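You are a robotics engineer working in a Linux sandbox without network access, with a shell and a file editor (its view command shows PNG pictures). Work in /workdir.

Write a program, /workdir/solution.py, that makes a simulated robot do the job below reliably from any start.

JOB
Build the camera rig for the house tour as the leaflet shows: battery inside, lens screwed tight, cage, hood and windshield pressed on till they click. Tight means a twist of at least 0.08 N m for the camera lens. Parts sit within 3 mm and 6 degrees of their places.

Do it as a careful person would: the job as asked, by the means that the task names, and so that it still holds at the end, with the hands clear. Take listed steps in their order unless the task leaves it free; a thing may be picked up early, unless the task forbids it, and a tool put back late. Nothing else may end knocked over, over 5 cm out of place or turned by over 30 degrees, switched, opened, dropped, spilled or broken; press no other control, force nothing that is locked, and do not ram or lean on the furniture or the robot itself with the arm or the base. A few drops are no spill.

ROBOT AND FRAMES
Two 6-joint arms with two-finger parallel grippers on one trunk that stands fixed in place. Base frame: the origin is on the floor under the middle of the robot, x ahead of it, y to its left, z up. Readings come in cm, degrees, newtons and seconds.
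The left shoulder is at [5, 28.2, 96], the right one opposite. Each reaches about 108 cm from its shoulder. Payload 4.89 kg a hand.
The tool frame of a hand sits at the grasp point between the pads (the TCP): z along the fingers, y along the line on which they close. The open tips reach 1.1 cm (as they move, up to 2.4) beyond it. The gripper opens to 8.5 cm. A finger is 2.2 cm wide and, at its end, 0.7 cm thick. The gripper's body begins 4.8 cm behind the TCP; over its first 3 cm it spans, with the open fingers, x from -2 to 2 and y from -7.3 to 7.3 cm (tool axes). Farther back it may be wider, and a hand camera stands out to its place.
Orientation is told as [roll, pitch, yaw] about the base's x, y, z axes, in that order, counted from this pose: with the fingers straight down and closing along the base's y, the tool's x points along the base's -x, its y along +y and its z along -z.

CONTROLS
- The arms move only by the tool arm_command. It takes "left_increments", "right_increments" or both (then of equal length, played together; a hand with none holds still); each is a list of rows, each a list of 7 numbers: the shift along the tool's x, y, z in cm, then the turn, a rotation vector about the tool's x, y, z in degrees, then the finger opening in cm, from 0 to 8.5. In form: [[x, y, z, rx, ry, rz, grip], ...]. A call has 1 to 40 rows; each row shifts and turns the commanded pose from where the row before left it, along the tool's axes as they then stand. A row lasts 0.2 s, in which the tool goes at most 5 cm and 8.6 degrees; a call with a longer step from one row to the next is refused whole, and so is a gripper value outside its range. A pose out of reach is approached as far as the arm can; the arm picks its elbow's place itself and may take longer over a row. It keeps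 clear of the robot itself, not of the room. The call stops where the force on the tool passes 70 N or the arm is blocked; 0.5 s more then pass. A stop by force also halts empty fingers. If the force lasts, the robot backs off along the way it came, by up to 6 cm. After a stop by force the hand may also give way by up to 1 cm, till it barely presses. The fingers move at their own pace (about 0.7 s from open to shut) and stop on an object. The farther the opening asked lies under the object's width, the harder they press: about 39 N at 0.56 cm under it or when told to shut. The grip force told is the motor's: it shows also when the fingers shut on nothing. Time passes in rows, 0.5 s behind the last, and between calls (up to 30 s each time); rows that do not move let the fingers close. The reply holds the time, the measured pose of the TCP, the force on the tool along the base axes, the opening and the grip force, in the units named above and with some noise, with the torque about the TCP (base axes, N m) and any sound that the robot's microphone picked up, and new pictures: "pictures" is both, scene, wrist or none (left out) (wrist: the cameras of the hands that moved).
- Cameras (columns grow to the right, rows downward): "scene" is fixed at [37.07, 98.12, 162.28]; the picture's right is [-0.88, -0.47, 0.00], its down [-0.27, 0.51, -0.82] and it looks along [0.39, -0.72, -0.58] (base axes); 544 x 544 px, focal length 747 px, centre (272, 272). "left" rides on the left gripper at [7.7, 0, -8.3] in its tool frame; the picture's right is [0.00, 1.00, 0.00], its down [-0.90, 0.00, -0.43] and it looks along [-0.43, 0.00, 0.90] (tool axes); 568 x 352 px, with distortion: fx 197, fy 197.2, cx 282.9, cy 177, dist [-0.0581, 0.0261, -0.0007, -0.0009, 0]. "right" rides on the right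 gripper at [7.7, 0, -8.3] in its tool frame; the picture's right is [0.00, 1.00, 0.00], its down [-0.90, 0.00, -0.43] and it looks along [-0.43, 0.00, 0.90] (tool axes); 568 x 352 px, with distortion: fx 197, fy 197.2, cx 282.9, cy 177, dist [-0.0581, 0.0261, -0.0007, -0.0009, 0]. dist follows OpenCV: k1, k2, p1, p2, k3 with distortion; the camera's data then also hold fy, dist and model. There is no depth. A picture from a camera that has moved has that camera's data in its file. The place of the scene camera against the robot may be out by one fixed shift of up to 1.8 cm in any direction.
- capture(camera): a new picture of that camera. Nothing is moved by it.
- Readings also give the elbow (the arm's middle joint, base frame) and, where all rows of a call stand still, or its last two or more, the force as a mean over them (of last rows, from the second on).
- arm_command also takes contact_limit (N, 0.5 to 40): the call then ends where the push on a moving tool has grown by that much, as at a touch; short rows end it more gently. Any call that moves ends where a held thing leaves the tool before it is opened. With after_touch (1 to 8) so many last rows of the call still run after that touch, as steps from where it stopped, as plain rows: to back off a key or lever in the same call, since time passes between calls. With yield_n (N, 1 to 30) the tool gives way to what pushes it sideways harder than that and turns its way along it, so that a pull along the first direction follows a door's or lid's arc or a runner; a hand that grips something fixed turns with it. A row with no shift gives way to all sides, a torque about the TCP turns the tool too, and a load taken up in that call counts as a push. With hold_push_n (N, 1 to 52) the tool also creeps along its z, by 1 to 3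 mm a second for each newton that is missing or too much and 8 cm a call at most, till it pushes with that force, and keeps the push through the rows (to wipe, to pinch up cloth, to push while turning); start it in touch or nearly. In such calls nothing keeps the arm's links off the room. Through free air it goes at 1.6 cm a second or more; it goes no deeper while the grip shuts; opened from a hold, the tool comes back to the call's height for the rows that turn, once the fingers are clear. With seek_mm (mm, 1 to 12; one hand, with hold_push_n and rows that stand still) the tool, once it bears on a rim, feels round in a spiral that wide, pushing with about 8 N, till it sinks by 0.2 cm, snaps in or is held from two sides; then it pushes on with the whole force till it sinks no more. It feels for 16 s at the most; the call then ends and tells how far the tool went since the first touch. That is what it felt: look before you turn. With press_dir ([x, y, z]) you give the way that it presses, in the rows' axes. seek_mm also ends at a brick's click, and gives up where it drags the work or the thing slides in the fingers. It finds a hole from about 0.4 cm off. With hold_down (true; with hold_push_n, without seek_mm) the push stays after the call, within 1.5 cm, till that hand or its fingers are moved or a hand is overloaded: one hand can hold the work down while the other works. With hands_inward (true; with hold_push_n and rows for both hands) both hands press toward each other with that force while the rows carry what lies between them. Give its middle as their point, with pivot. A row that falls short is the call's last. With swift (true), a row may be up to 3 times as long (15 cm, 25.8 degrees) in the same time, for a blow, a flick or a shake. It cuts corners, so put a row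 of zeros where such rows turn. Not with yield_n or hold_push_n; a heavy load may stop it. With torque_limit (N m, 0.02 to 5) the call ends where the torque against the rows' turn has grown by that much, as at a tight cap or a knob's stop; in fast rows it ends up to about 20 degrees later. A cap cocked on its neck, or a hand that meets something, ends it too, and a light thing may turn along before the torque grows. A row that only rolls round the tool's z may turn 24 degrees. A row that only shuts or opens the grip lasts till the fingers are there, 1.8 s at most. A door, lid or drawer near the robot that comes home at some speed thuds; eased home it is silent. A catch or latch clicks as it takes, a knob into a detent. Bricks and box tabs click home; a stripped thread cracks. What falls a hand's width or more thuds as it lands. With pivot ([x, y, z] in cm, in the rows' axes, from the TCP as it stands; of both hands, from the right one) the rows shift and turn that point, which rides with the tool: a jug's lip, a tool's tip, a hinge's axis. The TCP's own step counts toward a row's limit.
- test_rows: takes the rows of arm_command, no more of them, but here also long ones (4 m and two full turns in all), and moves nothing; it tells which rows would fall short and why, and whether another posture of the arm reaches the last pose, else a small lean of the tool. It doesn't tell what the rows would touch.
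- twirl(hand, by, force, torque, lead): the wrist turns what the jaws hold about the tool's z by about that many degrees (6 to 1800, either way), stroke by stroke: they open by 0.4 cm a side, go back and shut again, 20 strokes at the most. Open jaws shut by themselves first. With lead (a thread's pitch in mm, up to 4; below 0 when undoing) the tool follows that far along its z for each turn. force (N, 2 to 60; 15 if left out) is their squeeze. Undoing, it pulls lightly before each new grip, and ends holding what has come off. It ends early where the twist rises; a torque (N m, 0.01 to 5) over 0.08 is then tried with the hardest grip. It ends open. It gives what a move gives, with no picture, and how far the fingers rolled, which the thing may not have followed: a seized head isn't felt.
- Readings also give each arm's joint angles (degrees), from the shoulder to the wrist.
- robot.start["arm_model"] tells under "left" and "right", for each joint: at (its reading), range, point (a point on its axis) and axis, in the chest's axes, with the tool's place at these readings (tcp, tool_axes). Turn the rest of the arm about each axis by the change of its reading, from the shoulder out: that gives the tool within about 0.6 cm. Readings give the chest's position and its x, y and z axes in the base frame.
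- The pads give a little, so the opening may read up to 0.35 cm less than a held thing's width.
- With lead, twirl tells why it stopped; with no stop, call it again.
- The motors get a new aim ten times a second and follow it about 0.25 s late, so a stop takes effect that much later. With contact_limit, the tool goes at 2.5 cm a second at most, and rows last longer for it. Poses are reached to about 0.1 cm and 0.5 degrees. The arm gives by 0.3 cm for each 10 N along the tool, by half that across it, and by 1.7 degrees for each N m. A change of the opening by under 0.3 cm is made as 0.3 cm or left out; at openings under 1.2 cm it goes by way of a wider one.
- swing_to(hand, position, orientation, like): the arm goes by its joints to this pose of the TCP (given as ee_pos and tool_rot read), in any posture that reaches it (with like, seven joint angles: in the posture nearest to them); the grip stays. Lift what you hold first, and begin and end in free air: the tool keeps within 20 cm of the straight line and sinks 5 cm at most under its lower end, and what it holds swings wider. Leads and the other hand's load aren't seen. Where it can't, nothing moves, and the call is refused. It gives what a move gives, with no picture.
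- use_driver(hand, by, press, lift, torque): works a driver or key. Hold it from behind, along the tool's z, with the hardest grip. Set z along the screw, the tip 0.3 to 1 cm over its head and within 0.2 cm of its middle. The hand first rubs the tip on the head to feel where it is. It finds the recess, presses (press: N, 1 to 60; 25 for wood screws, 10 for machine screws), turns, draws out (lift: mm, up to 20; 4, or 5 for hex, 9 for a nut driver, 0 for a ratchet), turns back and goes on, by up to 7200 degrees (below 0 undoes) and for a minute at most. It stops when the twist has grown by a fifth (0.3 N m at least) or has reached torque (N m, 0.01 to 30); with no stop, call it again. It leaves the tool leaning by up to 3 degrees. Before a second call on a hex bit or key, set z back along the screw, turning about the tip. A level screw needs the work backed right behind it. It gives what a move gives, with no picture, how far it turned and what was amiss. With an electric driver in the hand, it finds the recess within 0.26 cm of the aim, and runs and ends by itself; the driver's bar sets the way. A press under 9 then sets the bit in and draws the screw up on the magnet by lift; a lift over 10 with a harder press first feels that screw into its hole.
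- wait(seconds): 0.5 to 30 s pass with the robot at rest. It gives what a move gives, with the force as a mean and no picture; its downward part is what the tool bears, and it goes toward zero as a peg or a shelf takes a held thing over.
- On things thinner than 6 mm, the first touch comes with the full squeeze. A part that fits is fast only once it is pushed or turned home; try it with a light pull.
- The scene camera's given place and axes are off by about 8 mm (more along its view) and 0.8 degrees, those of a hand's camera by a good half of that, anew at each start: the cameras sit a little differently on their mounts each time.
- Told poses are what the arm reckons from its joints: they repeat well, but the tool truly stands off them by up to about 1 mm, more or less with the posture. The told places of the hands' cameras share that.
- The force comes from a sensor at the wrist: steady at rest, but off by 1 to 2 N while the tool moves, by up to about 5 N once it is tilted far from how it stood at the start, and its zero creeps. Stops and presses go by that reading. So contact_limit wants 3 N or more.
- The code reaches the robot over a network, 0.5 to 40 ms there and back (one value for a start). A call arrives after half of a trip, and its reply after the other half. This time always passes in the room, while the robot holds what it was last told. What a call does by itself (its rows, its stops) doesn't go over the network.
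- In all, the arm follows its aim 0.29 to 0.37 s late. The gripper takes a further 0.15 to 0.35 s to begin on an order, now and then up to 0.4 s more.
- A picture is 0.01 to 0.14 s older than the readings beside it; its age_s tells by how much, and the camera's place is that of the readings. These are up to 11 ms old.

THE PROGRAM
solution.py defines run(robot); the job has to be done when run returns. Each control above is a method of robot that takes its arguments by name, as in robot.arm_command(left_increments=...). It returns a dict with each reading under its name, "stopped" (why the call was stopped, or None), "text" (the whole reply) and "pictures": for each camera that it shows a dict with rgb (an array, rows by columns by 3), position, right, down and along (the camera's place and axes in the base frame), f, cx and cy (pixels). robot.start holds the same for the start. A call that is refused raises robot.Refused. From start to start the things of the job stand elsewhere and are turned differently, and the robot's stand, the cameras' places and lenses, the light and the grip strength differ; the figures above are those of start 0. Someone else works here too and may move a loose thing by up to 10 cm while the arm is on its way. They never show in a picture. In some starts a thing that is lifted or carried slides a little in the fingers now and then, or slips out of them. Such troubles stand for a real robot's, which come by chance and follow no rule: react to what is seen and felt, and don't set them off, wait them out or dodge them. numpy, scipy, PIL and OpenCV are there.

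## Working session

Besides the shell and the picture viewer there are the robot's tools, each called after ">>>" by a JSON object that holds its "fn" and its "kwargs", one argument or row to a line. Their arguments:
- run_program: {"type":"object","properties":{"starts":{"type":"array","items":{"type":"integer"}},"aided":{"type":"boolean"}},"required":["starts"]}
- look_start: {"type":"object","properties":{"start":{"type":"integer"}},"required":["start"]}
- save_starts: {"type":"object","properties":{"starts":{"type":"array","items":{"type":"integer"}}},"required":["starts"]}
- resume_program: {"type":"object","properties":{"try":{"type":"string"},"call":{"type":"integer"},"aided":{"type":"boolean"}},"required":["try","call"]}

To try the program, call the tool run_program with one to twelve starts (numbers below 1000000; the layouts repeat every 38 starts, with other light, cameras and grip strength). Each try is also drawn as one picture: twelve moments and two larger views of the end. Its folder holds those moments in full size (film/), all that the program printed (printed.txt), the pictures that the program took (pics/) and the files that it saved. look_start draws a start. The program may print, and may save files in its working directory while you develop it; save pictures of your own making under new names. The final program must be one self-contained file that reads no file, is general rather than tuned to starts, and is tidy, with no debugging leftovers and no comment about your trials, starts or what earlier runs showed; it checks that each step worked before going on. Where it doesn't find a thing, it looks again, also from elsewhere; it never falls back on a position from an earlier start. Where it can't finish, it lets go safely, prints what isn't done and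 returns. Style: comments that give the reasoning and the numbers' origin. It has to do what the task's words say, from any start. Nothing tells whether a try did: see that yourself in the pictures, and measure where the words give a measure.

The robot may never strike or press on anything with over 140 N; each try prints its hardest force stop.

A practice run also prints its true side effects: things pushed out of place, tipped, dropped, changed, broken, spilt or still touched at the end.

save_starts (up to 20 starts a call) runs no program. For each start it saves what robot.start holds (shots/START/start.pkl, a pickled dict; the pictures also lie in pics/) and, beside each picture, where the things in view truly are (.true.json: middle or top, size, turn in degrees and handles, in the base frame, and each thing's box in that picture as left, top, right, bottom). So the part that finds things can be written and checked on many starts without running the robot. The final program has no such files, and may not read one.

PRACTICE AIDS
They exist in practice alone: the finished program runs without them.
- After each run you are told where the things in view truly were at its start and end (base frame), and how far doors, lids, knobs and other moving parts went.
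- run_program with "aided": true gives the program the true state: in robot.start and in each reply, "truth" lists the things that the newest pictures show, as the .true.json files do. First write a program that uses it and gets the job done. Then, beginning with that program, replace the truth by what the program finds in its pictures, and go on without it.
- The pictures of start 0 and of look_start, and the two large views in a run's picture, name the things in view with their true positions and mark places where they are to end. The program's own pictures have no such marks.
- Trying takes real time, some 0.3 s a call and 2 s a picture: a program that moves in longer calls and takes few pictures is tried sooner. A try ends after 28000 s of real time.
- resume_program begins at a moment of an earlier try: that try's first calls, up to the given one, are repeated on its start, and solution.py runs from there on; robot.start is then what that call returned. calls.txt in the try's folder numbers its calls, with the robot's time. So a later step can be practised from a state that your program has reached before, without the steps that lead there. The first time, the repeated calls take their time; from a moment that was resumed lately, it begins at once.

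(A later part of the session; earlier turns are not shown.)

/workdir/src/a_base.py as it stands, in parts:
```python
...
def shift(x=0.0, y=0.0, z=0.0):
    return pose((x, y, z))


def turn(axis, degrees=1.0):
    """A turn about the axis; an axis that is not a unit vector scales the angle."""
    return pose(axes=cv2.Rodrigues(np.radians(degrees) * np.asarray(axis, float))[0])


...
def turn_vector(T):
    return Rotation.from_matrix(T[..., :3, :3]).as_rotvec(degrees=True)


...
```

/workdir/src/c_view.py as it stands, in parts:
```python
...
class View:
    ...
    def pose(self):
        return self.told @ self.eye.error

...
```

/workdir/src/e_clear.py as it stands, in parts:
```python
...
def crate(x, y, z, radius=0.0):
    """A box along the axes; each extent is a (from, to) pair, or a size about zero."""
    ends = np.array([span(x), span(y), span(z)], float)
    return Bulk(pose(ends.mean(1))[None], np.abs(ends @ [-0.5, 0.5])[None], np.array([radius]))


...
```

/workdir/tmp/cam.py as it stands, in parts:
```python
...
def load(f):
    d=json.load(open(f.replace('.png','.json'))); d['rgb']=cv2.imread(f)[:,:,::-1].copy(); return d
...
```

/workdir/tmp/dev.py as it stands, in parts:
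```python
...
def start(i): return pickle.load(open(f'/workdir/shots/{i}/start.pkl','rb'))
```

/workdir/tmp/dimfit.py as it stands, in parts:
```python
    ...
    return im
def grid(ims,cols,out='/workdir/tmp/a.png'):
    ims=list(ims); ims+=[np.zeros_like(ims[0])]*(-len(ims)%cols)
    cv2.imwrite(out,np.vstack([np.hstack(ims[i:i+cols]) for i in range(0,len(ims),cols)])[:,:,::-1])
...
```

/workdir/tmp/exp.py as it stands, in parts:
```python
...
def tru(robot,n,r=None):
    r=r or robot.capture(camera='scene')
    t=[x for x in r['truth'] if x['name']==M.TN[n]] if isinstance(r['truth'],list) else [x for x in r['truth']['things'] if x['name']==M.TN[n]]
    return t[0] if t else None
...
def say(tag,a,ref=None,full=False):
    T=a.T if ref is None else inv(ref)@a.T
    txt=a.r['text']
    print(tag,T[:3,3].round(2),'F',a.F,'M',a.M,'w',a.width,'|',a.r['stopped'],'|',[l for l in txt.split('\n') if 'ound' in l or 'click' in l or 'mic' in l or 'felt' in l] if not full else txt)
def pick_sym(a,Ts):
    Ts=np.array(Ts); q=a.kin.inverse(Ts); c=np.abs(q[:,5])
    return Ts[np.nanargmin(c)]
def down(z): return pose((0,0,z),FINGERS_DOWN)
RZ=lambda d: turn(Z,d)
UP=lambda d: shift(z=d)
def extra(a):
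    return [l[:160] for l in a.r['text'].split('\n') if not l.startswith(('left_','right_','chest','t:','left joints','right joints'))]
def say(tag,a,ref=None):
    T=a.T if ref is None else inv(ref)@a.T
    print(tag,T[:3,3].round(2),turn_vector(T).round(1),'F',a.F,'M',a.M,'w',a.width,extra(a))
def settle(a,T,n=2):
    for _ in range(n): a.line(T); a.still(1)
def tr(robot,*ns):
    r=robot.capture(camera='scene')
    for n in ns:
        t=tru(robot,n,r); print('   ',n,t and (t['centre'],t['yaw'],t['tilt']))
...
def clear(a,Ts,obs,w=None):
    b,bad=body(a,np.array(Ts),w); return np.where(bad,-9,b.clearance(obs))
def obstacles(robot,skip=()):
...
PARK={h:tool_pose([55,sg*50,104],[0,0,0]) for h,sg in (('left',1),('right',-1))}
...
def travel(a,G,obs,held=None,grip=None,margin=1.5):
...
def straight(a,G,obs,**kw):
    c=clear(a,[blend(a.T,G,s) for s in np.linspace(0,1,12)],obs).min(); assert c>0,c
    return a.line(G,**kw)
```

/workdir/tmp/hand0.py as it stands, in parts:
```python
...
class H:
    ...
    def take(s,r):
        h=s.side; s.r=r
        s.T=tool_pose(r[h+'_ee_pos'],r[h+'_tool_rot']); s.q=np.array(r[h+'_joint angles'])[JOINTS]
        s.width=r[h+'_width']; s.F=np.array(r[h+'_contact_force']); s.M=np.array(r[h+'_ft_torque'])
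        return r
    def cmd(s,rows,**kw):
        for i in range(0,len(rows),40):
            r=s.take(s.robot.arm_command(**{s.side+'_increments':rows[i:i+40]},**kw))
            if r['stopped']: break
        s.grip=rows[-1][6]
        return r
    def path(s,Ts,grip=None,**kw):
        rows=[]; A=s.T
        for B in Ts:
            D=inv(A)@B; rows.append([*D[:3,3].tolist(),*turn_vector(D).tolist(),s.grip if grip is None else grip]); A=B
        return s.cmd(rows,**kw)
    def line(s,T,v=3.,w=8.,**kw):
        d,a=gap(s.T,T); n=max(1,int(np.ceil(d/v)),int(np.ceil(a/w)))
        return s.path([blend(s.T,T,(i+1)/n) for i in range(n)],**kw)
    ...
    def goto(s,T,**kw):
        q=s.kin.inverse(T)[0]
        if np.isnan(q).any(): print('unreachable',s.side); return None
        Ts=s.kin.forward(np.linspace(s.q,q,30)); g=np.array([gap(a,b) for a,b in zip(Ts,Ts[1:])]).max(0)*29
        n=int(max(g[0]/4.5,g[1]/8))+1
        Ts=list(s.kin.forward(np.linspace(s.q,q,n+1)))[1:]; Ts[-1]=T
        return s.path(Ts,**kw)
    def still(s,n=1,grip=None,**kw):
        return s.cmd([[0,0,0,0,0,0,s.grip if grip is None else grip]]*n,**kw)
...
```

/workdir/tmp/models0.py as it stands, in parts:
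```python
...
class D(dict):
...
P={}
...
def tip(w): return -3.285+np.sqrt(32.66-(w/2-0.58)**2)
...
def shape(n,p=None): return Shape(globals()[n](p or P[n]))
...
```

>>> {"fn": "resume_program", "kwargs": {
  "try": "017_start20",
  "call": 149,
  "aided": true
}}

```text
start 20: the program ran to its end; ended at 410 s after 74 calls; force stops 0; side effects: none; picture: runs/018_start20/film.png
truly, at the start (base frame, cm): tripod grip middle [73.6, -1.4, 79.0], turned 4.0 degrees; battery pack middle [66.5, 22.9, 77.1], turned 16.0 degrees; video camera middle [88.2, 22.5, 76.6], turned 80.0 degrees; video light middle [90.2, -21.1, 78.0], turned 129.0 degrees; light filter middle [70.1, -31.3, 77.4], turned -99.0 degrees; microphone middle [74.5, -18.2, 78.8], turned 49.0 degrees; camera cage middle [92.1, 40.5, 77.4], turned -154.0 degrees; camera lens middle [77.0, -13.5, 76.3], turned 5.0 degrees; lens hood middle [65.6, -17.5, 75.5], turned -7.0 degrees; foam windshield middle [95.1, -18.3, 76.9], turned -91.0 degrees; parts board middle [82.7, 31.9, 75.0], turned -90.0 degrees; parts board middle [78.3, -25.0, 75.2], turned -99.0 degrees
truly, at the end (base frame, cm): tripod grip middle [79.6, -0.2, 79.0], turned -90.0 degrees; video camera middle [77.3, -0.2, 89.0], turned -90.0 degrees; video light middle [90.2, -21.1, 78.0], turned 129.0 degrees; light filter middle [70.1, -31.3, 77.4], turned -99.0 degrees; microphone middle [74.5, -18.2, 78.8], turned 49.0 degrees; camera cage middle [77.5, -0.2, 85.4], turned -90.0 degrees; camera lens middle [74.5, -0.2, 89.6], turned 90.0 degrees; lens hood middle [72.6, -0.3, 89.6], turned -90.0 degrees; foam windshield middle [95.1, -18.3, 76.9], turned -91.0 degrees; parts board middle [78.3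, -25.0, 75.2], turned -99.0 degrees; leaflet middle [109.9, 4.1, 87.3], turned -94.0 degrees; parts board middle [82.7, 31.9, 75.0], turned -90.0 degrees
(0, 0) [ 0.   -0.03 -0.03] (0, 0) [ 0.   -0.03 -0.1 ] (0.03, 0) [ 0.06  0.05 -0.01] (0.03, 0) [ 0.07  0.04 -0.05] (0.03, 0) [ 0.09  0.03 -0.06] (-0.03, 0) [ 0.1   0.01 -0.07] (-0.03, 0.03) [ 0.03  0.05 -0.05] (-0.03, 0.03) [ 0.04  0.04 -0.03] (0, -0.03) [-0.04  0.09 -0.05] (0, -0.03) [ 0.03  0.03 -0.04] [ 1.14  1.14  1.14  1.14  1.14  1.14  0.75  0.78  1.14  1.14  1.14 -9.    1.14  1.14  1.14  1.14  1.14  1.14  0.75  0.78  1.14  1.14  1.14  1.14]
grip [-0.05  0.09 -0.04] [-0.1  0.1  0. ] F [ 0.2 -0.7  0. ] M [0.09 0.03 0.  ] w 4.0 []
[ 0.64  0.64  0.64  0.64  0.64  0.64  0.64  0.64  0.64 -0.94 -0.94 -0.94 -0.1  -0.27  0.28  0.64  0.64  0.64  0.64  0.64  0.64  0.64  0.64  0.64]
grip [-0.08 -0.09  0.3 ] [-0.1 -0.1  0.2] F [ 0.  -0.5  2.8] M [0.07 0.06 0.  ] w 3.87 []
grip [ 0.03  0.05 -0.  ] [0.  0.  0.1] F [0.3 0.  0.5] M [-0.01  0.05 -0.02] w 4.03 []
    hood ([65.0, -5.1, 75.0], -179.0, 0)
grip [0.01 0.06 0.02] [ 0.2  0.1 -0. ] F [0.3 0.2 0.4] M [-0.02  0.04  0.01] w 5.59 []
front [ 0.01  0.02 -1.17] [ 0.3  0.1 -0.1] F [ 2.4 -1.5 -1.1] M [ 0.   -0.27  0.13] w 4.03 []
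    hood ([71.1, -0.2, 89.7], -90.0, 90)
    lens ([74.0, -0.3, 89.6], 90.0, 90)
touch [ 0.03 -0.02 -0.44] [-0.2  0.1 -0.1] F [ 1.7 -2.3 -2.5] M [ 0.   -0.35  0.1 ] w 4.03 ["stopped in row 11 (right hand): the force on the tool changed by as much as was asked; the commanded pose now lies on the row's line, as far along as the tool g"]
    hood ([71.8, -0.2, 89.6], -90.0, 90)
    camera ([76.9, -0.3, 89.0], -90.0, 90)
left [0.01 0.06 0.02] [ 0.2  0.1 -0. ] F [0.3 0.2 0.4] M [-0.02  0.04  0.01] w 5.59 []
push5 [ 0.03  0.04 -0.07] [-0.2  0.  -0.1] F [-3.9 -2.  -1.5] M [-0.01 -0.42  0.07] w 4.03 []
push8 [0.04 0.05 0.02] [-0.1  0.  -0.1] F [-8.3 -2.  -1. ] M [-0.01 -0.38  0.03] w 4.03 []
push12 [0.06 0.03 0.1 ] [-0.3  0.  -0.1] F [-9.7 -1.  -1.3] M [-0.01 -0.35  0.08] w 4.03 []
push16 [0.05 0.06 0.35] [-0.1  0.  -0.1] F [-13.   -2.3  -1.8] M [-0.01 -0.43  0.03] w 4.03 ['heard: snap']
    hood ([72.6, -0.2, 89.6], -90.0, 90)
    camera ([77.3, -0.2, 89.1], -90.0, 90)
    tripod ([79.6, -0.2, 79.0], -90.0, 0)
pull [0.07 0.04 0.25] [-0.1  0.1 -0.1] F [-4.4 -2.5 -2.9] M [ 0.01 -0.38  0.09] w 4.03 []
    hood ([72.5, -0.2, 89.6], -90.0, 90)
    camera ([77.2, -0.2, 89.0], -90.0, 90)
    tripod ([79.6, -0.2, 79.0], -90.0, 0)
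    hood ([72.6, -0.3, 89.6], -90.0, 90)
    lens ([74.5, -0.2, 89.6], 90.0, 90)
    camera ([77.3, -0.2, 89.0], -90.0, 90)
    tripod ([79.6, -0.2, 79.0], -90.0, 0)
```

```bash
cd /workdir && tail -1 runs/018_start20/calls.txt; cat > solution.py <<'EOF'
import sys; sys.path.insert(0,'/workdir/tmp')
from exp import *
RIG=pose((77.55,-.22,74))@RZ(-90)
LIGHT=RIG@shift(6.9,0,12.2)
def run(robot):
    L,R=H(robot,'left',start(20)),H(robot,'right',start(20))
    L.goto(PARK['left']); L.still(3); base=L.T.copy(); o=[]
    for k in range(14):
        L.cmd([[0,0,.12,0,0,0,7.5],[0]*6+[7.5]]); D=inv(base)@L.T; o.append([*(D[:3,3]-[0,0,.12*(k+1)]),*turn_vector(D)])
    print(np.array(o).T)
    o=[]
    for k in range(3):
        L.take(robot.wait(seconds=1)); D=inv(base)@L.T; o.append(D[:3,3]-[0,0,.12*14])
    print(np.array(o).T)
    S=pose((90.2,-21.1,74.8))@RZ(129)@shift(y=.27); O=obstacles(robot,['light']); OL=obstacles(robot)
    g=down(4.6+M.tip(5.4))@RZ(90); gs=[g,g@RZ(180)]; c=np.minimum(clear(R,[S@x for x in gs],O,6.5),clear(R,[LIGHT@x for x in gs],O,6.5)); print(c)
    g=down(4.6+M.tip(2.9))@shift(y=-.27); gs=[g,g@RZ(180)]; c=np.minimum(clear(R,[S@x for x in gs],O,4.5),clear(R,[LIGHT@x for x in gs],O,4.5)); print(c)
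    g=gs[c.argmax()]; G=S@g
    R.still(1,grip=4.5); travel(R,UP(5)@G,OL); straight(R,G,O); settle(R,G,1); R.still(1,grip=0); say('grip',R,G)
    straight(R,UP(4)@R.T,O); G=LIGHT@g
    travel(R,UP(3)@G,O,(crate(5.4,3.4,(2.2,6.4))+crate(1.4,1.4,(0,2.2))).at(inv(g))); settle(R,UP(2)@G); tr(robot,'light','cage'); R.still(1,pictures='wrist')
    R.line(UP(-.3)@G,v=.2,contact_limit=3); say('in',R,G); tr(robot,'light','cage')
EOF
```

```text
223 410.2 s capture
```

>>> {"fn": "resume_program", "kwargs": {
  "try": "018_start20",
  "call": 223,
  "aided": true
}}

```text
start 20: the program ran to its end; ended at 464 s after 37 calls; force stops 0; side effects: rig light is still touched; picture: runs/019_start20/film.png
truly, at the start (base frame, cm): tripod grip middle [73.6, -1.4, 79.0], turned 4.0 degrees; battery pack middle [66.5, 22.9, 77.1], turned 16.0 degrees; video camera middle [88.2, 22.5, 76.6], turned 80.0 degrees; video light middle [90.2, -21.1, 78.0], turned 129.0 degrees; light filter middle [70.1, -31.3, 77.4], turned -99.0 degrees; microphone middle [74.5, -18.2, 78.8], turned 49.0 degrees; camera cage middle [92.1, 40.5, 77.4], turned -154.0 degrees; camera lens middle [77.0, -13.5, 76.3], turned 5.0 degrees; lens hood middle [65.6, -17.5, 75.5], turned -7.0 degrees; foam windshield middle [95.1, -18.3, 76.9], turned -91.0 degrees; parts board middle [82.7, 31.9, 75.0], turned -90.0 degrees; parts board middle [78.3, -25.0, 75.2], turned -99.0 degrees
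truly, at the end (base frame, cm): tripod grip middle [79.7, -0.2, 79.0], turned -90.0 degrees; video camera middle [77.4, -0.3, 89.0], turned -90.0 degrees; video light middle [76.8, -7.1, 91.0], turned -90.0 degrees; light filter middle [70.1, -31.3, 77.4], turned -99.0 degrees; microphone middle [74.5, -18.2, 78.8], turned 49.0 degrees; camera cage middle [77.6, -0.3, 85.4], turned -90.0 degrees; camera lens middle [74.5, -0.3, 89.6], turned 90.0 degrees; lens hood middle [72.6, -0.3, 89.6], turned -90.0 degrees; foam windshield middle [95.1, -18.3, 76.9], turned -91.0 degrees; parts board middle [78.3, -25.0, 75.2], turned -99.0 degrees; leaflet middle [109.9, 4.1, 87.3], turned -94.0 degrees; parts board middle [82.7, 31.9, 75.0], turned -90.0 degrees
[[ 0.03  0.02  0.02  0.01  0.05  0.03  0.03  0.01  0.02  0.02  0.01  0.    0.06  0.06]
 [-0.01 -0.02 -0.03 -0.03 -0.02 -0.02 -0.04 -0.03 -0.03 -0.06 -0.04 -0.04  0.06  0.04]
 [-0.04 -0.04 -0.06  0.   -0.02 -0.03 -0.05  0.01 -0.02 -0.03 -0.06 -0.02 -0.03 -0.04]
 [ 0.    0.    0.    0.    0.    0.    0.    0.    0.    0.    0.    0.    0.    0.  ]
 [ 0.    0.    0.    0.    0.    0.    0.    0.    0.    0.    0.    0.    0.    0.  ]
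 [ 0.    0.    0.    0.    0.    0.    0.    0.    0.    0.    0.    0.    0.    0.  ]]
[[ 0.05  0.05  0.05]
 [ 0.04  0.04  0.04]
 [-0.05 -0.05 -0.05]]
[-0.15 -0.15]
[0.23 0.23]
grip [ 0.01 -0.04  0.  ] [ 0.   0.1 -0.3] F [ 0.  -0.4  0.5] M [ 0.04 -0.01 -0.01] w 2.16 []
    light ([76.8, -7.1, 91.5], -90.0, 0)
    cage ([77.6, -0.3, 85.4], -90.0, 0)
in [-0.01 -0.05 -1.52] [-0.1 -0.3 -0.4] F [ 0.5 -0.4  1.2] M [ 0.06  0.04 -0.02] w 2.16 ["stopped in row 5 (right hand): the force on the tool changed by as much as was asked; the commanded pose now lies on the row's line, as far along as the tool go"]
    light ([76.8, -7.1, 91.0], -90.0, 0)
    cage ([77.6, -0.3, 85.4], -90.0, 0)
```

```bash
cd /workdir && cat > solution.py <<'EOF'
import sys; sys.path.insert(0,'/workdir/tmp')
from exp import *
def run(robot):
    L=H(robot,'left'); C=L.T.copy(); log=[]
    def go(D,still=1):
        nonlocal C
        r=L.cmd([[*D,8]]+[[0]*6+[8]]*still); C=C@pose(D[:3],turn(D[3:])[:3,:3])
        log.append((C.tolist(),L.T.tolist(),L.q.tolist()))
    for k in range(8): go([-3,-2,2,0,0,0])
    go([0]*6,3)
    for k in range(40): go([.02,0,0,0,0,0])
    for k in range(40): go([0,.02,0,0,0,0])
    for k in range(40): go([0,0,.02,0,0,0])
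    for k in range(30): go([0,0,0,.05,0,0])
    for k in range(30): go([0,0,0,0,0,.05])
    json.dump(log,open('log.json','w'))
EOF
```

```text
(no output)
```

>>> {"fn": "run_program", "kwargs": {
  "starts": [20],
  "aided": true
}}

```text
start 20: the program ran to its end; ended at 203 s after 189 calls; force stops 0; side effects: none; picture: runs/020_start20/film.png
truly, at the start (base frame, cm): tripod grip middle [73.6, -1.4, 79.0], turned 4.0 degrees; battery pack middle [66.5, 22.9, 77.1], turned 16.0 degrees; video camera middle [88.2, 22.5, 76.6], turned 80.0 degrees; video light middle [90.2, -21.1, 78.0], turned 129.0 degrees; light filter middle [70.1, -31.3, 77.4], turned -99.0 degrees; microphone middle [74.5, -18.2, 78.8], turned 49.0 degrees; camera cage middle [92.1, 40.5, 77.4], turned -154.0 degrees; camera lens middle [77.0, -13.5, 76.3], turned 5.0 degrees; lens hood middle [65.6, -17.5, 75.5], turned -7.0 degrees; foam windshield middle [95.1, -18.3, 76.9], turned -91.0 degrees; parts board middle [82.7, 31.9, 75.0], turned -90.0 degrees; parts board middle [78.3, -25.0, 75.2], turned -99.0 degrees
truly, at the end (base frame, cm): tripod grip middle [73.6, -1.4, 79.0], turned 4.0 degrees; battery pack middle [66.5, 22.9, 77.1], turned 16.0 degrees; video camera middle [88.2, 22.5, 76.6], turned 80.0 degrees; video light middle [90.2, -21.1, 78.0], turned 129.0 degrees; light filter middle [70.1, -31.3, 77.4], turned -99.0 degrees; microphone middle [74.5, -18.2, 78.8], turned 49.0 degrees; camera cage middle [92.1, 40.5, 77.4], turned -154.0 degrees; camera lens middle [77.0, -13.5, 76.3], turned 5.0 degrees; lens hood middle [65.6, -17.5, 75.5], turned -7.0 degrees; foam windshield middle [95.1, -18.3, 76.9], turned -91.0 degrees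; parts board middle [82.7, 31.9, 75.0], turned -90.0 degrees; leaflet middle [109.9, 4.1, 87.3], turned -94.0 degrees; parts board middle [78.3, -25.0, 75.2], turned -99.0 degrees
```

```bash
cd /workdir/tmp && python3 -c "
from exp import *
log=json.load(open(sorted(glob.glob('/workdir/runs/020*/log.json'))[0]))
C=np.array([l[0] for l in log]);T=np.array([l[1] for l in log]);q=np.array([l[2] for l in log])
import matplotlib; matplotlib.use('Agg'); import matplotlib.pyplot as P
f,a=P.subplots(3,1,figsize=(14,10))
a[0].plot((T[8:,:3,3]-T[8,:3,3]),'.-');a[0].plot(C[8:,:3,3]-T[8,:3,3],':')
a[1].plot([turn_vector(inv(T[8])@t) for t in T[8:]],'.-')
a[2].plot(q[8:]-q[8],'.-')
P.tight_layout();P.savefig('a.png')
" || echo nomatplotlib
```

```text
nomatplotlibTraceback (most recent call last):
  File "<string>", line 5, in <module>
    import matplotlib; matplotlib.use('Agg'); import matplotlib.pyplot as P
    ^^^^^^^^^^^^^^^^^
ModuleNotFoundError: No module named 'matplotlib'
```

```bash
cd /workdir/tmp && cat >> exp.py <<'EOF'
def plot(series,out='/workdir/tmp/a.png',w=1400,h=300):
    ims=[]; cols=[(0,0,255),(0,160,0),(255,0,0),(0,160,160),(160,0,160),(160,160,0)]
    for S in series:
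        S=np.array(S,float).reshape(len(S),-1); im=np.full((h,w,3),255,np.uint8); lo,hi=S.min(),S.max()+1e-9
        for k in range(S.shape[1]):
            p=np.c_[np.linspace(60,w-10,len(S)),h-10-(S[:,k]-lo)/(hi-lo)*(h-20)].astype(np.int32); cv2.polylines(im,[p],False,cols[k%6],1,cv2.LINE_AA)
            for a in p: cv2.circle(im,tuple(a.tolist()),2,cols[k%6],-1)
        cv2.putText(im,'%.2f'%hi,(0,15),0,.5,(0,0,0));cv2.putText(im,'%.2f'%lo,(0,h-8),0,.5,(0,0,0)); ims.append(im)
    cv2.imwrite(out,np.vstack(ims))
EOF
python3 -c "
from exp import *
log=json.load(open(sorted(glob.glob('/workdir/runs/020*/log.json'))[0]))
C=np.array([l[0] for l in log]);T=np.array([l[1] for l in log]);q=np.array([l[2] for l in log])
plot([T[8:,:3,3]-C[8:,:3,3],[turn_vector(inv(T[8])@t) for t in T[8:]],q[8:]-q[8]])
print(T[8:50,:3,3].T); print(T[50:90,:3,3].T); print(T[90:130,:3,3].T); print(C[8,:3,3])
"
```

```text
[[93.03 93.03 93.03 92.94 92.94 92.94 92.94 92.81 92.81 92.81 92.81 92.81 92.73 92.73 92.73 92.73 92.66 92.66 92.66 92.66 92.66 92.54 92.53 92.53 92.53 92.53 92.53
  92.46 92.46 92.46 92.46 92.38 92.38 92.38 92.38 92.25 92.24 92.25 92.25 92.25 92.21 92.21]
 [18.69 18.69 18.68 18.65 18.66 18.66 18.66 18.68 18.67 18.67 18.67 18.67 18.66 18.68 18.68 18.68 18.62 18.62 18.62 18.62 18.62 18.68 18.68 18.68 18.68 18.68 18.68
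  18.65 18.66 18.65 18.66 18.63 18.62 18.63 18.63 18.69 18.68 18.68 18.68 18.68 18.64 18.65]
 [85.19 85.19 85.19 85.17 85.16 85.16 85.16 85.16 85.16 85.16 85.16 85.16 85.19 85.18 85.18 85.18 85.16 85.17 85.17 85.17 85.17 85.18 85.17 85.18 85.18 85.18 85.18
  85.18 85.17 85.17 85.17 85.17 85.17 85.17 85.17 85.17 85.16 85.16 85.16 85.16 85.16 85.15]]
[[92.21 92.21 92.16 92.16 92.16 92.16 92.25 92.23 92.21 92.21 92.21 92.21 92.21 92.17 92.17 92.17 92.17 92.17 92.22 92.21 92.21 92.21 92.17 92.17 92.17 92.17 92.26
  92.2  92.2  92.2  92.2  92.2  92.2  92.17 92.17 92.17 92.17 92.24 92.2  92.2 ]
 [18.65 18.65 18.77 18.76 18.76 18.76 18.79 18.83 18.88 18.88 18.88 18.88 18.88 18.99 18.99 18.98 18.99 18.98 19.09 19.07 19.07 19.07 19.14 19.14 19.14 19.14 19.2
  19.27 19.27 19.27 19.27 19.27 19.27 19.36 19.36 19.36 19.36 19.4  19.51 19.5 ]
 [85.16 85.15 85.15 85.16 85.16 85.16 85.16 85.15 85.16 85.16 85.16 85.16 85.16 85.15 85.16 85.16 85.16 85.16 85.2  85.18 85.19 85.19 85.18 85.17 85.18 85.17 85.19
  85.15 85.16 85.16 85.16 85.16 85.16 85.19 85.19 85.19 85.19 85.17 85.15 85.16]]
[[92.2  92.2  92.2  92.2  92.2  92.2  92.2  92.23 92.23 92.23 92.23 92.23 92.21 92.21 92.21 92.21 92.21 92.19 92.19 92.19 92.19 92.19 92.2  92.2  92.2  92.2  92.2
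  92.19 92.19 92.19 92.19 92.19 92.2  92.2  92.2  92.2  92.2  92.21 92.21 92.21]
 [19.5  19.5  19.5  19.5  19.5  19.5  19.5  19.5  19.5  19.5  19.5  19.5  19.5  19.5  19.5  19.5  19.49 19.48 19.47 19.48 19.48 19.48 19.5  19.5  19.5  19.5  19.5
  19.49 19.49 19.49 19.49 19.49 19.47 19.47 19.47 19.47 19.47 19.5  19.5  19.5 ]
 [85.16 85.16 85.06 85.07 85.07 85.07 85.07 84.96 84.97 84.96 84.96 84.96 84.86 84.86 84.86 84.86 84.86 84.76 84.76 84.76 84.76 84.76 84.67 84.67 84.67 84.67 84.67
  84.56 84.56 84.56 84.56 84.56 84.47 84.47 84.47 84.47 84.47 84.38 84.38 84.38]]
[93.02 18.68 85.16]
```

View /workdir/tmp/a.png

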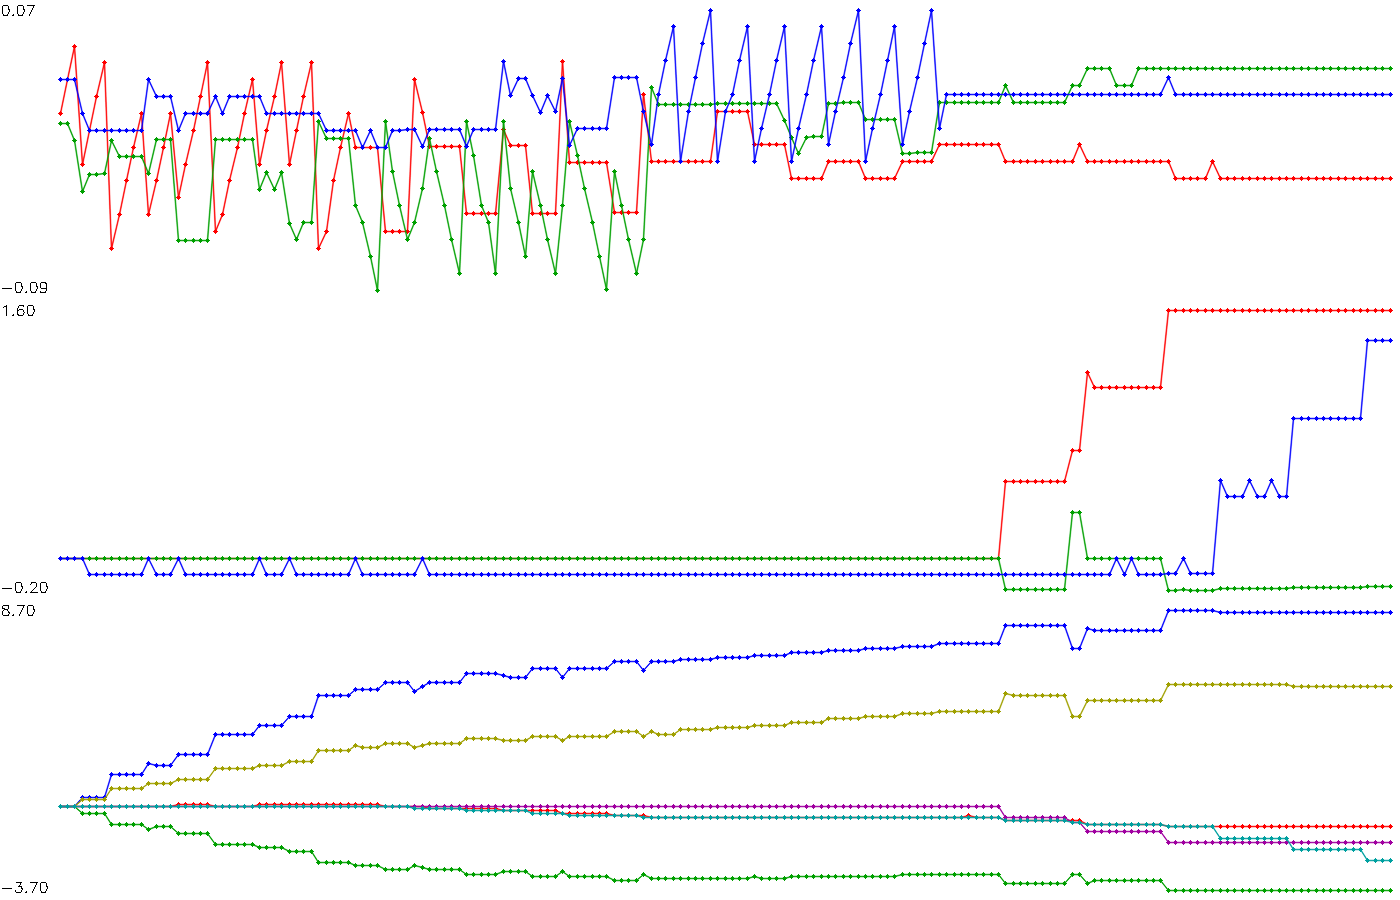

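```bash
cd /workdir && tail -1 runs/019_start20/calls.txt; cat > solution.py <<'EOF'
import sys; sys.path.insert(0,'/workdir/tmp')
from exp import *
def run(robot):
    L,R=H(robot,'left',start(20)),H(robot,'right',start(20)); R.grip=0
    R.take(robot.wait(seconds=.5)); B=R.T.copy(); z0=B[2,3]
    def probe(dx,dy):
        P=shift(dx,dy,.5)@B; R.line(UP(.5)@R.T if R.T[2,3]>z0-.1 else pose((0,0,z0+.5-R.T[2,3]))@R.T,v=.5); R.line(P); R.line(P); p=R.T[:3,3]-B[:3,3]
        R.line(UP(-1.2)@R.T,v=.1,contact_limit=3); e=R.T[:3,3]-B[:3,3]
        t=tru(robot,'cage') if 0 else None
        print('(%.2f %.2f) -> (%.2f %.2f %.2f)'%(p[0],p[1],*e),'STOP' if R.r['stopped'] else 'IN',R.F)
    for dx in (.2,.3,.4,.5,.6,.7): probe(dx,0)
    tr(robot,'cage','light')
    for dy in (-.3,-.2,-.1,0,.1,.2): probe(.45,dy)
    tr(robot,'cage','light')
EOF
```

```text
260 464.1 s capture
```

>>> {"fn": "resume_program", "kwargs": {
  "try": "019_start20",
  "call": 260,
  "aided": true
}}

```text
start 20: the program ran to its end; ended at 527 s after 51 calls; force stops 0; side effects: rig light is still touched; picture: runs/021_start20/film.png
truly, at the start (base frame, cm): tripod grip middle [73.6, -1.4, 79.0], turned 4.0 degrees; battery pack middle [66.5, 22.9, 77.1], turned 16.0 degrees; video camera middle [88.2, 22.5, 76.6], turned 80.0 degrees; video light middle [90.2, -21.1, 78.0], turned 129.0 degrees; light filter middle [70.1, -31.3, 77.4], turned -99.0 degrees; microphone middle [74.5, -18.2, 78.8], turned 49.0 degrees; camera cage middle [92.1, 40.5, 77.4], turned -154.0 degrees; camera lens middle [77.0, -13.5, 76.3], turned 5.0 degrees; lens hood middle [65.6, -17.5, 75.5], turned -7.0 degrees; foam windshield middle [95.1, -18.3, 76.9], turned -91.0 degrees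; parts board middle [82.7, 31.9, 75.0], turned -90.0 degrees; parts board middle [78.3, -25.0, 75.2], turned -99.0 degrees
truly, at the end (base frame, cm): tripod grip middle [79.7, -0.2, 79.0], turned -90.0 degrees; video camera middle [77.4, -0.3, 89.0], turned -90.0 degrees; video light middle [77.4, -6.9, 91.0], turned -90.0 degrees; light filter middle [70.1, -31.3, 77.4], turned -99.0 degrees; microphone middle [74.5, -18.2, 78.8], turned 49.0 degrees; camera cage middle [77.6, -0.3, 85.4], turned -90.0 degrees; camera lens middle [74.5, -0.3, 89.6], turned 90.0 degrees; lens hood middle [72.6, -0.3, 89.6], turned -90.0 degrees; foam windshield middle [95.1, -18.3, 76.9], turned -91.0 degrees; parts board middle [78.3, -25.0, 75.2], turned -99.0 degrees; leaflet middle [109.9, 4.1, 87.3], turned -94.0 degrees; parts board middle [82.7, 31.9, 75.0], turned -90.0 degrees
(0.20 0.00) -> (0.24 0.00 0.01) STOP [0.1 0.1 0.8]
(0.21 0.02) -> (0.23 0.03 0.02) STOP [ 0.  -0.4  0.8]
(0.37 -0.01) -> (0.41 -0.04 -0.19) STOP [ 0.4 -0.3 -0.5]
(0.52 -0.07) -> (0.49 -0.04 -0.16) STOP [-0.3 -0.4 -0.4]
(0.65 0.03) -> (0.64 0.08 -0.01) STOP [ 0.4 -0.2  0.5]
(0.71 -0.01) -> (0.69 0.00 0.00) STOP [ 0.2 -0.1  0.4]
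    cage ([77.6, -0.3, 85.4], -90.0, 0)
    light ([77.6, -7.1, 91.0], -90.0, 0)
(0.44 -0.26) -> (0.46 -0.23 -0.08) STOP [0.6 1.9 1. ]
(0.38 -0.16) -> (0.45 -0.13 -0.72) IN [ 0.3 -0.2 -0.4]
(0.46 -0.11) -> (0.44 -0.11 -0.10) STOP [-0.2 -0.1  0. ]
(0.48 0.01) -> (0.51 0.02 -0.07) STOP [-0.5 -0.7  0.5]
(0.38 0.06) -> (0.39 -0.01 -0.05) STOP [ 0.3 -1.3  0. ]
(0.44 0.19) -> (0.45 0.23 0.01) STOP [ 0.1 -0.4  0.6]
    cage ([77.6, -0.3, 85.4], -90.0, 0)
    light ([77.4, -6.9, 91.0], -90.0, 0)
```

```bash
cd /workdir && cat > solution.py <<'EOF'
import sys; sys.path.insert(0,'/workdir/tmp')
from exp import *
def run(robot):
    L,R=H(robot,'left',start(20)),H(robot,'right',start(20)); R.grip=0
    R.take(robot.wait(seconds=.5)); B=shift(.44,-.14)@R.T; z0=B[2,3]
    def probe(dx,dy):
        nonlocal B
        P=shift(dx,dy,.4)@B; R.line(pose((0,0,z0+.4-R.T[2,3]))@R.T,v=.5); R.line(P); R.line(P); p=R.T[:3,3]-B[:3,3]
        print('(%.2f %.2f)'%(p[0],p[1]),end=' ')
        for k in range(8):
            R.cmd([[0,0,.3 if k==0 else .1,0,0,0,0]]+[[0]*7]*2); e=R.T[:3,3]-B[:3,3]
            print('%.2f[%.0f,%.0f,%.0f]'%(e[2],*R.F),end=' ')
            if R.F[2]>14: break
        print(e.round(2),R.r['stopped']); tr(robot,'cage')
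        if e[2]<-.5: B=shift(e[0],e[1])@B if np.hypot(*e[:2])>.08 else B
    for d in ((0,.1),(.12,0),(0,-.15),(-.2,0),(0,.25),(.3,0)): probe(*d)
EOF
```

```text
(no output)
```

>>> {"fn": "resume_program", "kwargs": {
  "try": "019_start20",
  "call": 260,
  "aided": true
}}

```text
start 20: the program ran to its end; ended at 542 s after 73 calls; force stops 0; side effects: rig light is still touched; picture: runs/022_start20/film.png
truly, at the start (base frame, cm): tripod grip middle [73.6, -1.4, 79.0], turned 4.0 degrees; battery pack middle [66.5, 22.9, 77.1], turned 16.0 degrees; video camera middle [88.2, 22.5, 76.6], turned 80.0 degrees; video light middle [90.2, -21.1, 78.0], turned 129.0 degrees; light filter middle [70.1, -31.3, 77.4], turned -99.0 degrees; microphone middle [74.5, -18.2, 78.8], turned 49.0 degrees; camera cage middle [92.1, 40.5, 77.4], turned -154.0 degrees; camera lens middle [77.0, -13.5, 76.3], turned 5.0 degrees; lens hood middle [65.6, -17.5, 75.5], turned -7.0 degrees; foam windshield middle [95.1, -18.3, 76.9], turned -91.0 degrees; parts board middle [82.7, 31.9, 75.0], turned -90.0 degrees; parts board middle [78.3, -25.0, 75.2], turned -99.0 degrees
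truly, at the end (base frame, cm): tripod grip middle [79.7, -0.2, 79.0], turned -90.0 degrees; video camera middle [77.4, -0.3, 89.0], turned -90.0 degrees; video light middle [77.6, -7.2, 91.0], turned -90.0 degrees; light filter middle [70.1, -31.3, 77.4], turned -99.0 degrees; microphone middle [74.5, -18.2, 78.8], turned 49.0 degrees; camera cage middle [77.6, -0.3, 85.4], turned -90.0 degrees; camera lens middle [74.5, -0.3, 89.6], turned 90.0 degrees; lens hood middle [72.6, -0.3, 89.6], turned -90.0 degrees; foam windshield middle [95.1, -18.3, 76.9], turned -91.0 degrees; parts board middle [78.3, -25.0, 75.2], turned -99.0 degrees; leaflet middle [109.9, 4.1, 87.3], turned -94.0 degrees; parts board middle [82.7, 31.9, 75.0], turned -90.0 degrees
(-0.03 0.16) 0.11[0,-0,0] 0.11[0,-0,0] 0.00[-0,0,0] -0.08[0,-1,1] -0.26[0,-1,-0] -0.37[0,-1,-0] -0.50[0,0,-0] -0.52[0,-0,-0] [-0.02  0.12 -0.52] None
    cage ([77.6, -0.3, 85.4], -90.0, 0)
(0.10 0.02) 0.06[-0,-0,0] -0.03[-0,-0,1] -0.05[-0,-1,3] -0.07[-1,-1,4] -0.09[-1,-2,6] -0.10[-3,-2,7] -0.12[-4,-2,9] -0.74[-2,-1,-1] [ 0.05 -0.01 -0.74] None
    cage ([77.6, -0.2, 85.4], -90.0, 0)
(0.01 -0.15) 0.07[0,-0,-1] -0.05[0,-0,-0] -0.11[0,1,1] -0.24[0,1,-1] -0.37[-0,1,-0] -0.48[0,0,-0] -0.57[0,0,-0] -0.61[0,0,-0] [-0.01 -0.1  -0.61] None
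    cage ([77.6, -0.3, 85.4], -90.0, 0)
(-0.22 0.01) 0.07[0,0,-0] 0.00[0,0,1] 0.00[0,-0,3] 0.00[0,-0,4] -0.01[0,-0,6] -0.01[-0,-1,8] -0.01[-0,-0,10] -0.01[-1,-0,12] [-0.18  0.04 -0.01] None
    cage ([77.6, -0.3, 85.4], -90.0, 0)
(-0.01 0.32) 0.16[-0,-0,0] 0.04[0,-0,-0] 0.00[-0,-0,2] 0.00[-0,-0,3] 0.00[-0,-0,5] 0.00[-1,-1,7] -0.01[-1,-1,8] -0.01[-1,-1,10] [ 0.01  0.28 -0.01] None
    cage ([77.6, -0.3, 85.4], -90.0, 0)
(0.26 -0.01) 0.08[0,-0,-0] -0.03[0,0,1] -0.03[0,-0,1] -0.03[-0,-0,4] -0.04[-1,-0,6] -0.04[-0,-1,8] -0.04[-1,-0,10] -0.04[-1,-1,11] [ 0.3  -0.02 -0.04] None
    cage ([77.6, -0.3, 85.4], -90.0, 0)
```

```bash
cd /workdir && cat >> tmp/exp.py <<'EOF'
def peck(robot,a,G,rim,limit=9,tag=''):
    pat=[(0,0)]+[(r*np.cos(t),r*np.sin(t)) for r,n in ((.17,6),(.34,12)) for t in np.arange(n)*2*np.pi/n]
    for dx,dy in pat:
        P=shift(dx,dy,rim+.4)@G; a.line(UP(P[2,3]-a.T[2,3])@a.T,v=.5); a.line(P); a.line(P)
        a.line(UP(-rim-.4-.5)@a.T,v=.15,contact_limit=limit); e=a.T[:3,3]-G[:3,3]; print(tag,e.round(2),a.F,[x[:30] for x in extra(a)])
        if e[2]<rim-.4: return
EOF
cat > solution.py <<'EOF'
import sys; sys.path.insert(0,'/workdir/tmp')
from exp import *
RIG=pose((77.6,-.28,74))@RZ(-90)
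LIGHT=RIG@shift(6.9,0,12.2)
def run(robot):
    L,R=H(robot,'left',start(20)),H(robot,'right',start(20)); R.grip=0
    R.take(robot.wait(seconds=.5)); G=shift(.44,-.14,-1.52)@R.T
    peck(robot,R,G,1.52,tag='light'); R.still(1,grip=4); R.line(UP(5)@R.T); tr(robot,'light','cage')
    S=pose((70.1,-31.3,74.8))@RZ(-99); O=obstacles(robot,['filter']); OL=obstacles(robot)
    FIL=LIGHT@shift(0,-1.21,2.55)
    g=down(5.3-1.15+M.tip(.3)); gs=[g,g@RZ(180)]; c=np.minimum(clear(R,[S@x for x in gs],O,2),clear(R,[UP(1)@FIL@x for x in gs],O,2)); print(c)
    g=gs[c.argmax()]; G=S@g
    R.still(1,grip=2); travel(R,UP(4)@G,OL); straight(R,G,O); settle(R,G,1); R.still(1,grip=0); say('grip',R,G)
    R.line(UP(3)@R.T,v=.5); G=FIL@g
    travel(R,UP(5)@G,O,crate(4.6,.3,(0,5.3)).at(inv(g))); settle(R,UP(4.5)@G); tr(robot,'filter'); R.still(1,pictures='wrist')
    peck(robot,R,G,3.87,tag='filter'); tr(robot,'filter','light'); R.still(1,grip=2); R.line(UP(4)@R.T); tr(robot,'filter','light')
    S=pose((74.5,-18.2,74.8)); O=obstacles(robot,['microphone']); OL=obstacles(robot); MIC=RIG@shift(-6.7,0,12.2)
    g=down(6.0+M.tip(1.6)); angs=np.arange(0,360,15); c=clear(R,[S@g@RZ(a) for a in angs],O,3); print(c); G=S@g@RZ(angs[c.argmax()])
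    R.still(1,grip=3); travel(R,UP(4)@G,OL); straight(R,G,O); settle(R,G,1); R.still(1,grip=0); say('grip',R,G); R.line(UP(3)@R.T)
    G=pick_sym(R,[MIC@g@RZ(a) for a in (0,180)])
    travel(R,UP(4)@G,O,crate(2.2,2.2,(0,8.2)).at(inv(g))); settle(R,UP(2.4)@G); tr(robot,'microphone'); R.still(1,pictures='wrist')
    peck(robot,R,G,1.78,tag='mic'); tr(robot,'microphone'); R.still(1,grip=3); R.line(UP(4)@R.T); tr(robot,'microphone','cage')
EOF
```

```text
(no output)
```

>>> {"fn": "resume_program", "kwargs": {
  "try": "019_start20",
  "call": 260,
  "aided": true
}}

```text
start 20: the program ran to its end; ended at 538 s after 56 calls; force stops 0; side effects: none; picture: runs/023_start20/film.png
truly, at the start (base frame, cm): tripod grip middle [73.6, -1.4, 79.0], turned 4.0 degrees; battery pack middle [66.5, 22.9, 77.1], turned 16.0 degrees; video camera middle [88.2, 22.5, 76.6], turned 80.0 degrees; video light middle [90.2, -21.1, 78.0], turned 129.0 degrees; light filter middle [70.1, -31.3, 77.4], turned -99.0 degrees; microphone middle [74.5, -18.2, 78.8], turned 49.0 degrees; camera cage middle [92.1, 40.5, 77.4], turned -154.0 degrees; camera lens middle [77.0, -13.5, 76.3], turned 5.0 degrees; lens hood middle [65.6, -17.5, 75.5], turned -7.0 degrees; foam windshield middle [95.1, -18.3, 76.9], turned -91.0 degrees; parts board middle [82.7, 31.9, 75.0], turned -90.0 degrees; parts board middle [78.3, -25.0, 75.2], turned -99.0 degrees
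truly, at the end (base frame, cm): tripod grip middle [79.7, -0.3, 79.0], turned -90.0 degrees; video camera middle [77.4, -0.3, 89.0], turned -90.0 degrees; video light middle [77.4, -7.2, 89.4], turned -90.0 degrees; light filter middle [76.4, -7.2, 91.4], turned -90.0 degrees; microphone middle [77.6, 6.5, 90.3], turned -160.0 degrees; camera cage middle [77.6, -0.3, 85.4], turned -90.0 degrees; camera lens middle [74.5, -0.3, 89.6], turned 90.0 degrees; lens hood middle [72.6, -0.3, 89.6], turned -90.0 degrees; foam windshield middle [95.1, -18.3, 76.9], turned -91.0 degrees; parts board middle [82.7, 31.9, 75.0], turned -90.0 degrees; leaflet middle [109.9, 4.1, 87.3], turned -94.0 degrees; parts board middle [78.3, -25.0, 75.2], turned -99.0 degrees
light [ 0.05  0.01 -0.08] [-1.7  1.2  5.5] []
    light ([77.4, -7.2, 89.4], -90.0, 0)
    cage ([77.6, -0.3, 85.4], -90.0, 0)
[1.3 1.3]
grip [0.   0.07 0.04] [-0.2 -0.3  0.1] F [0.7 0.  0.2] M [-0.05 -0.11  0.03] w 0.29 []
    filter ([76.4, -7.1, 95.6], -90.0, 1)
filter [ 0.   -0.03  0.12] [ 0.2 -0.8  1.9] ['stopped in row 32 (right hand)']
    filter ([76.4, -7.2, 91.3], -90.0, 0)
    light ([77.3, -7.2, 89.4], -90.0, 1)
    filter ([76.4, -7.2, 91.4], -90.0, 0)
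    light ([77.4, -7.2, 89.4], -90.0, 0)
[ 1.67  1.62  2.02  2.85  3.    1.55 -0.55 -1.44 -0.87  0.79  3.    2.58  1.67  1.62  2.02  2.85  3.    2.68  2.6   2.69  2.51  3.    3.    2.58]
grip [ 0.02  0.06 -0.05] [-0.1 -0.   0.2] F [-0.2 -1.   0.6] M [ 0.14 -0.05  0.  ] w 1.61 []
    microphone ([77.6, 6.5, 92.6], -161.0, 0)
mic [-0.03 -0.04  0.07] [ 0.9 -1.   1.3] ['stopped in row 18 (right hand)']
    microphone ([77.5, 6.5, 90.3], -160.0, 0)
    microphone ([77.6, 6.5, 90.3], -160.0, 0)
    cage ([77.6, -0.3, 85.4], -90.0, 0)
```

```bash
cd /workdir && tail -1 runs/023_start20/calls.txt; cat > solution.py <<'EOF'
import sys; sys.path.insert(0,'/workdir/tmp')
from exp import *
RIG=pose((77.6,-.25,74))@RZ(-90)
def run(robot):
    L,R=H(robot,'left',start(20)),H(robot,'right',start(20))
    R.take(robot.wait(seconds=.5)); R.grip=3
    S=pose((95.1,-18.3,74.0)); O=obstacles(robot,['windshield']); OL=obstacles(robot); W=RIG@shift(-6.7,0,12.2+4.25)
    angs=np.arange(0,360,30); g0=UP(3.2)@turn(Y,-20)@down(0)@shift(z=.8-M.tip(3.4))
    Gs=[S@RZ(a)@g0 for a in angs]; c=clear(R,Gs,O,5); print(c); G=Gs[c.argmax()]
    R.still(1,grip=5); travel(R,G@shift(z=-5),OL); straight(R,G,O); settle(R,G,1)
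    for w in (3.1,2.8,2.5): R.still(1,grip=w); say('grip',R,G); print(R.r['right_gripper_force'])
    R.line(UP(3)@R.T); tr(robot,'windshield')
    Gs=[W@RZ(a)@g0 for a in angs]; c=clear(R,Gs,O,5); print(c); G=Gs[3]
    travel(R,UP(6)@G,O,crate(3.4,3.4,(0,5.7)).at(inv(g0))); settle(R,UP(4.5)@G); tr(robot,'windshield'); R.still(1,pictures='wrist')
    R.line(UP(-4.8)@R.T,v=.2,contact_limit=6); say('in',R,UP(0)@G); print(R.T[:3,3]-G[:3,3]); tr(robot,'windshield','cage')
    pd=list(G[:3,:3].T@-Z)
    for f in (5,8,12,16,20,25):
        R.still(5,hold_push_n=f,press_dir=pd); print(f,R.T[:3,3]-G[:3,3],R.F,extra(R))
        if 'heard' in R.r['text']: break
    tr(robot,'windshield','cage','microphone')
    R.still(1,grip=5); R.line(R.T@shift(z=-5)); tr(robot,'windshield','cage','microphone'); R.still(1,pictures='wrist')
EOF
```

```text
316 538.5 s capture
```

>>> {"fn": "resume_program", "kwargs": {
  "try": "023_start20",
  "call": 316,
  "aided": true
}}

```text
start 20: the program ran to its end; ended at 576 s after 33 calls; force stops 0; side effects: rig mic on the floor; picture: runs/024_start20/film.png
truly, at the start (base frame, cm): tripod grip middle [73.6, -1.4, 79.0], turned 4.0 degrees; battery pack middle [66.5, 22.9, 77.1], turned 16.0 degrees; video camera middle [88.2, 22.5, 76.6], turned 80.0 degrees; video light middle [90.2, -21.1, 78.0], turned 129.0 degrees; light filter middle [70.1, -31.3, 77.4], turned -99.0 degrees; microphone middle [74.5, -18.2, 78.8], turned 49.0 degrees; camera cage middle [92.1, 40.5, 77.4], turned -154.0 degrees; camera lens middle [77.0, -13.5, 76.3], turned 5.0 degrees; lens hood middle [65.6, -17.5, 75.5], turned -7.0 degrees; foam windshield middle [95.1, -18.3, 76.9], turned -91.0 degrees; parts board middle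 [82.7, 31.9, 75.0], turned -90.0 degrees; parts board middle [78.3, -25.0, 75.2], turned -99.0 degrees
truly, at the end (base frame, cm): tripod grip middle [79.7, -0.3, 79.0], turned -90.0 degrees; video camera middle [77.4, -0.3, 89.0], turned -90.0 degrees; video light middle [77.4, -7.2, 89.4], turned -90.0 degrees; light filter middle [76.4, -7.2, 91.4], turned -90.0 degrees; microphone middle [24.5, -22.5, 1.1], turned 112.0 degrees; camera cage middle [77.6, -0.3, 85.4], turned -90.0 degrees; camera lens middle [74.5, -0.3, 89.6], turned 90.0 degrees; lens hood middle [72.6, -0.3, 89.6], turned -90.0 degrees; foam windshield middle [77.5, 6.5, 90.9], turned -95.0 degrees; parts board middle [82.7, 31.9, 75.0], turned -90.0 degrees; leaflet middle [109.9, 4.1, 87.3], turned -94.0 degrees; parts board middle [78.3, -25.0, 75.2], turned -99.0 degrees
[ 2.28  2.28  2.28  2.28 -9.   -9.   -9.   -9.   -9.   -9.    2.28  2.28]
grip [ 0.01 -0.01 -0.02] [-0.2  0.1 -0.1] F [ 1.2 -0.2  1.6] M [ 0.04  0.18 -0.01] w 3.12 []
0.9
grip [ 0.   -0.01 -0.05] [-0.2  0.1 -0.1] F [ 1.2 -0.4  2.2] M [ 0.03  0.2  -0.01] w 2.81 []
1.8
grip [ 0.03 -0.01 -0.04] [-0.3  0.  -0.2] F [ 1.2 -0.5  3.6] M [0.04 0.17 0.  ] w 2.55 []
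2.5
    windshield ([95.1, -18.2, 79.8], -92.0, 0)
[-9.    2.12  1.69  1.19  1.2   2.    3.    1.9  -9.   -9.   -9.   -9.  ]
    windshield ([77.6, 6.5, 97.8], -92.0, 0)
in [ 0.13 -0.01  0.3 ] [-0.   0.3  0.2] F [ 1.  -0.3  0.9] M [ 0.03  0.16 -0.02] w 2.55 []
[-0.02 -0.01 -0.33]
    windshield ([77.6, 6.5, 93.0], -92.0, 0)
    cage ([77.6, -0.3, 85.4], -90.0, 0)
5 [-0.01 -0.01 -0.79] [ 1.3 -0.1  1.4] []
8 [-0.03  0.   -1.56] [ 1.1 -0.9  1.6] []
12 [-0.07  0.01 -2.87] [ 0.8 -0.4  4.9] []
16 [-0.07  0.02 -3.38] [ 0.6 -0.5  0.8] ['stopped in row 3 (right hand): the held thing left the tool; the commanded pose is now the measured one']
20 [-0.03 -0.04 -4.89] [ 0.6 -3.1  6.5] []
25 [-0.04  0.02 -5.24] [-0.3 -3.7 23.7] []
    windshield ([77.5, 6.5, 90.9], -94.0, 1)
    cage ([77.6, -0.3, 85.4], -90.0, 0)
    microphone ([24.5, -22.5, 1.1], 112.0, 90)
    windshield ([77.5, 6.5, 90.9], -95.0, 0)
    cage ([77.6, -0.3, 85.4], -90.0, 0)
    microphone ([24.5, -22.5, 1.1], 112.0, 90)
```

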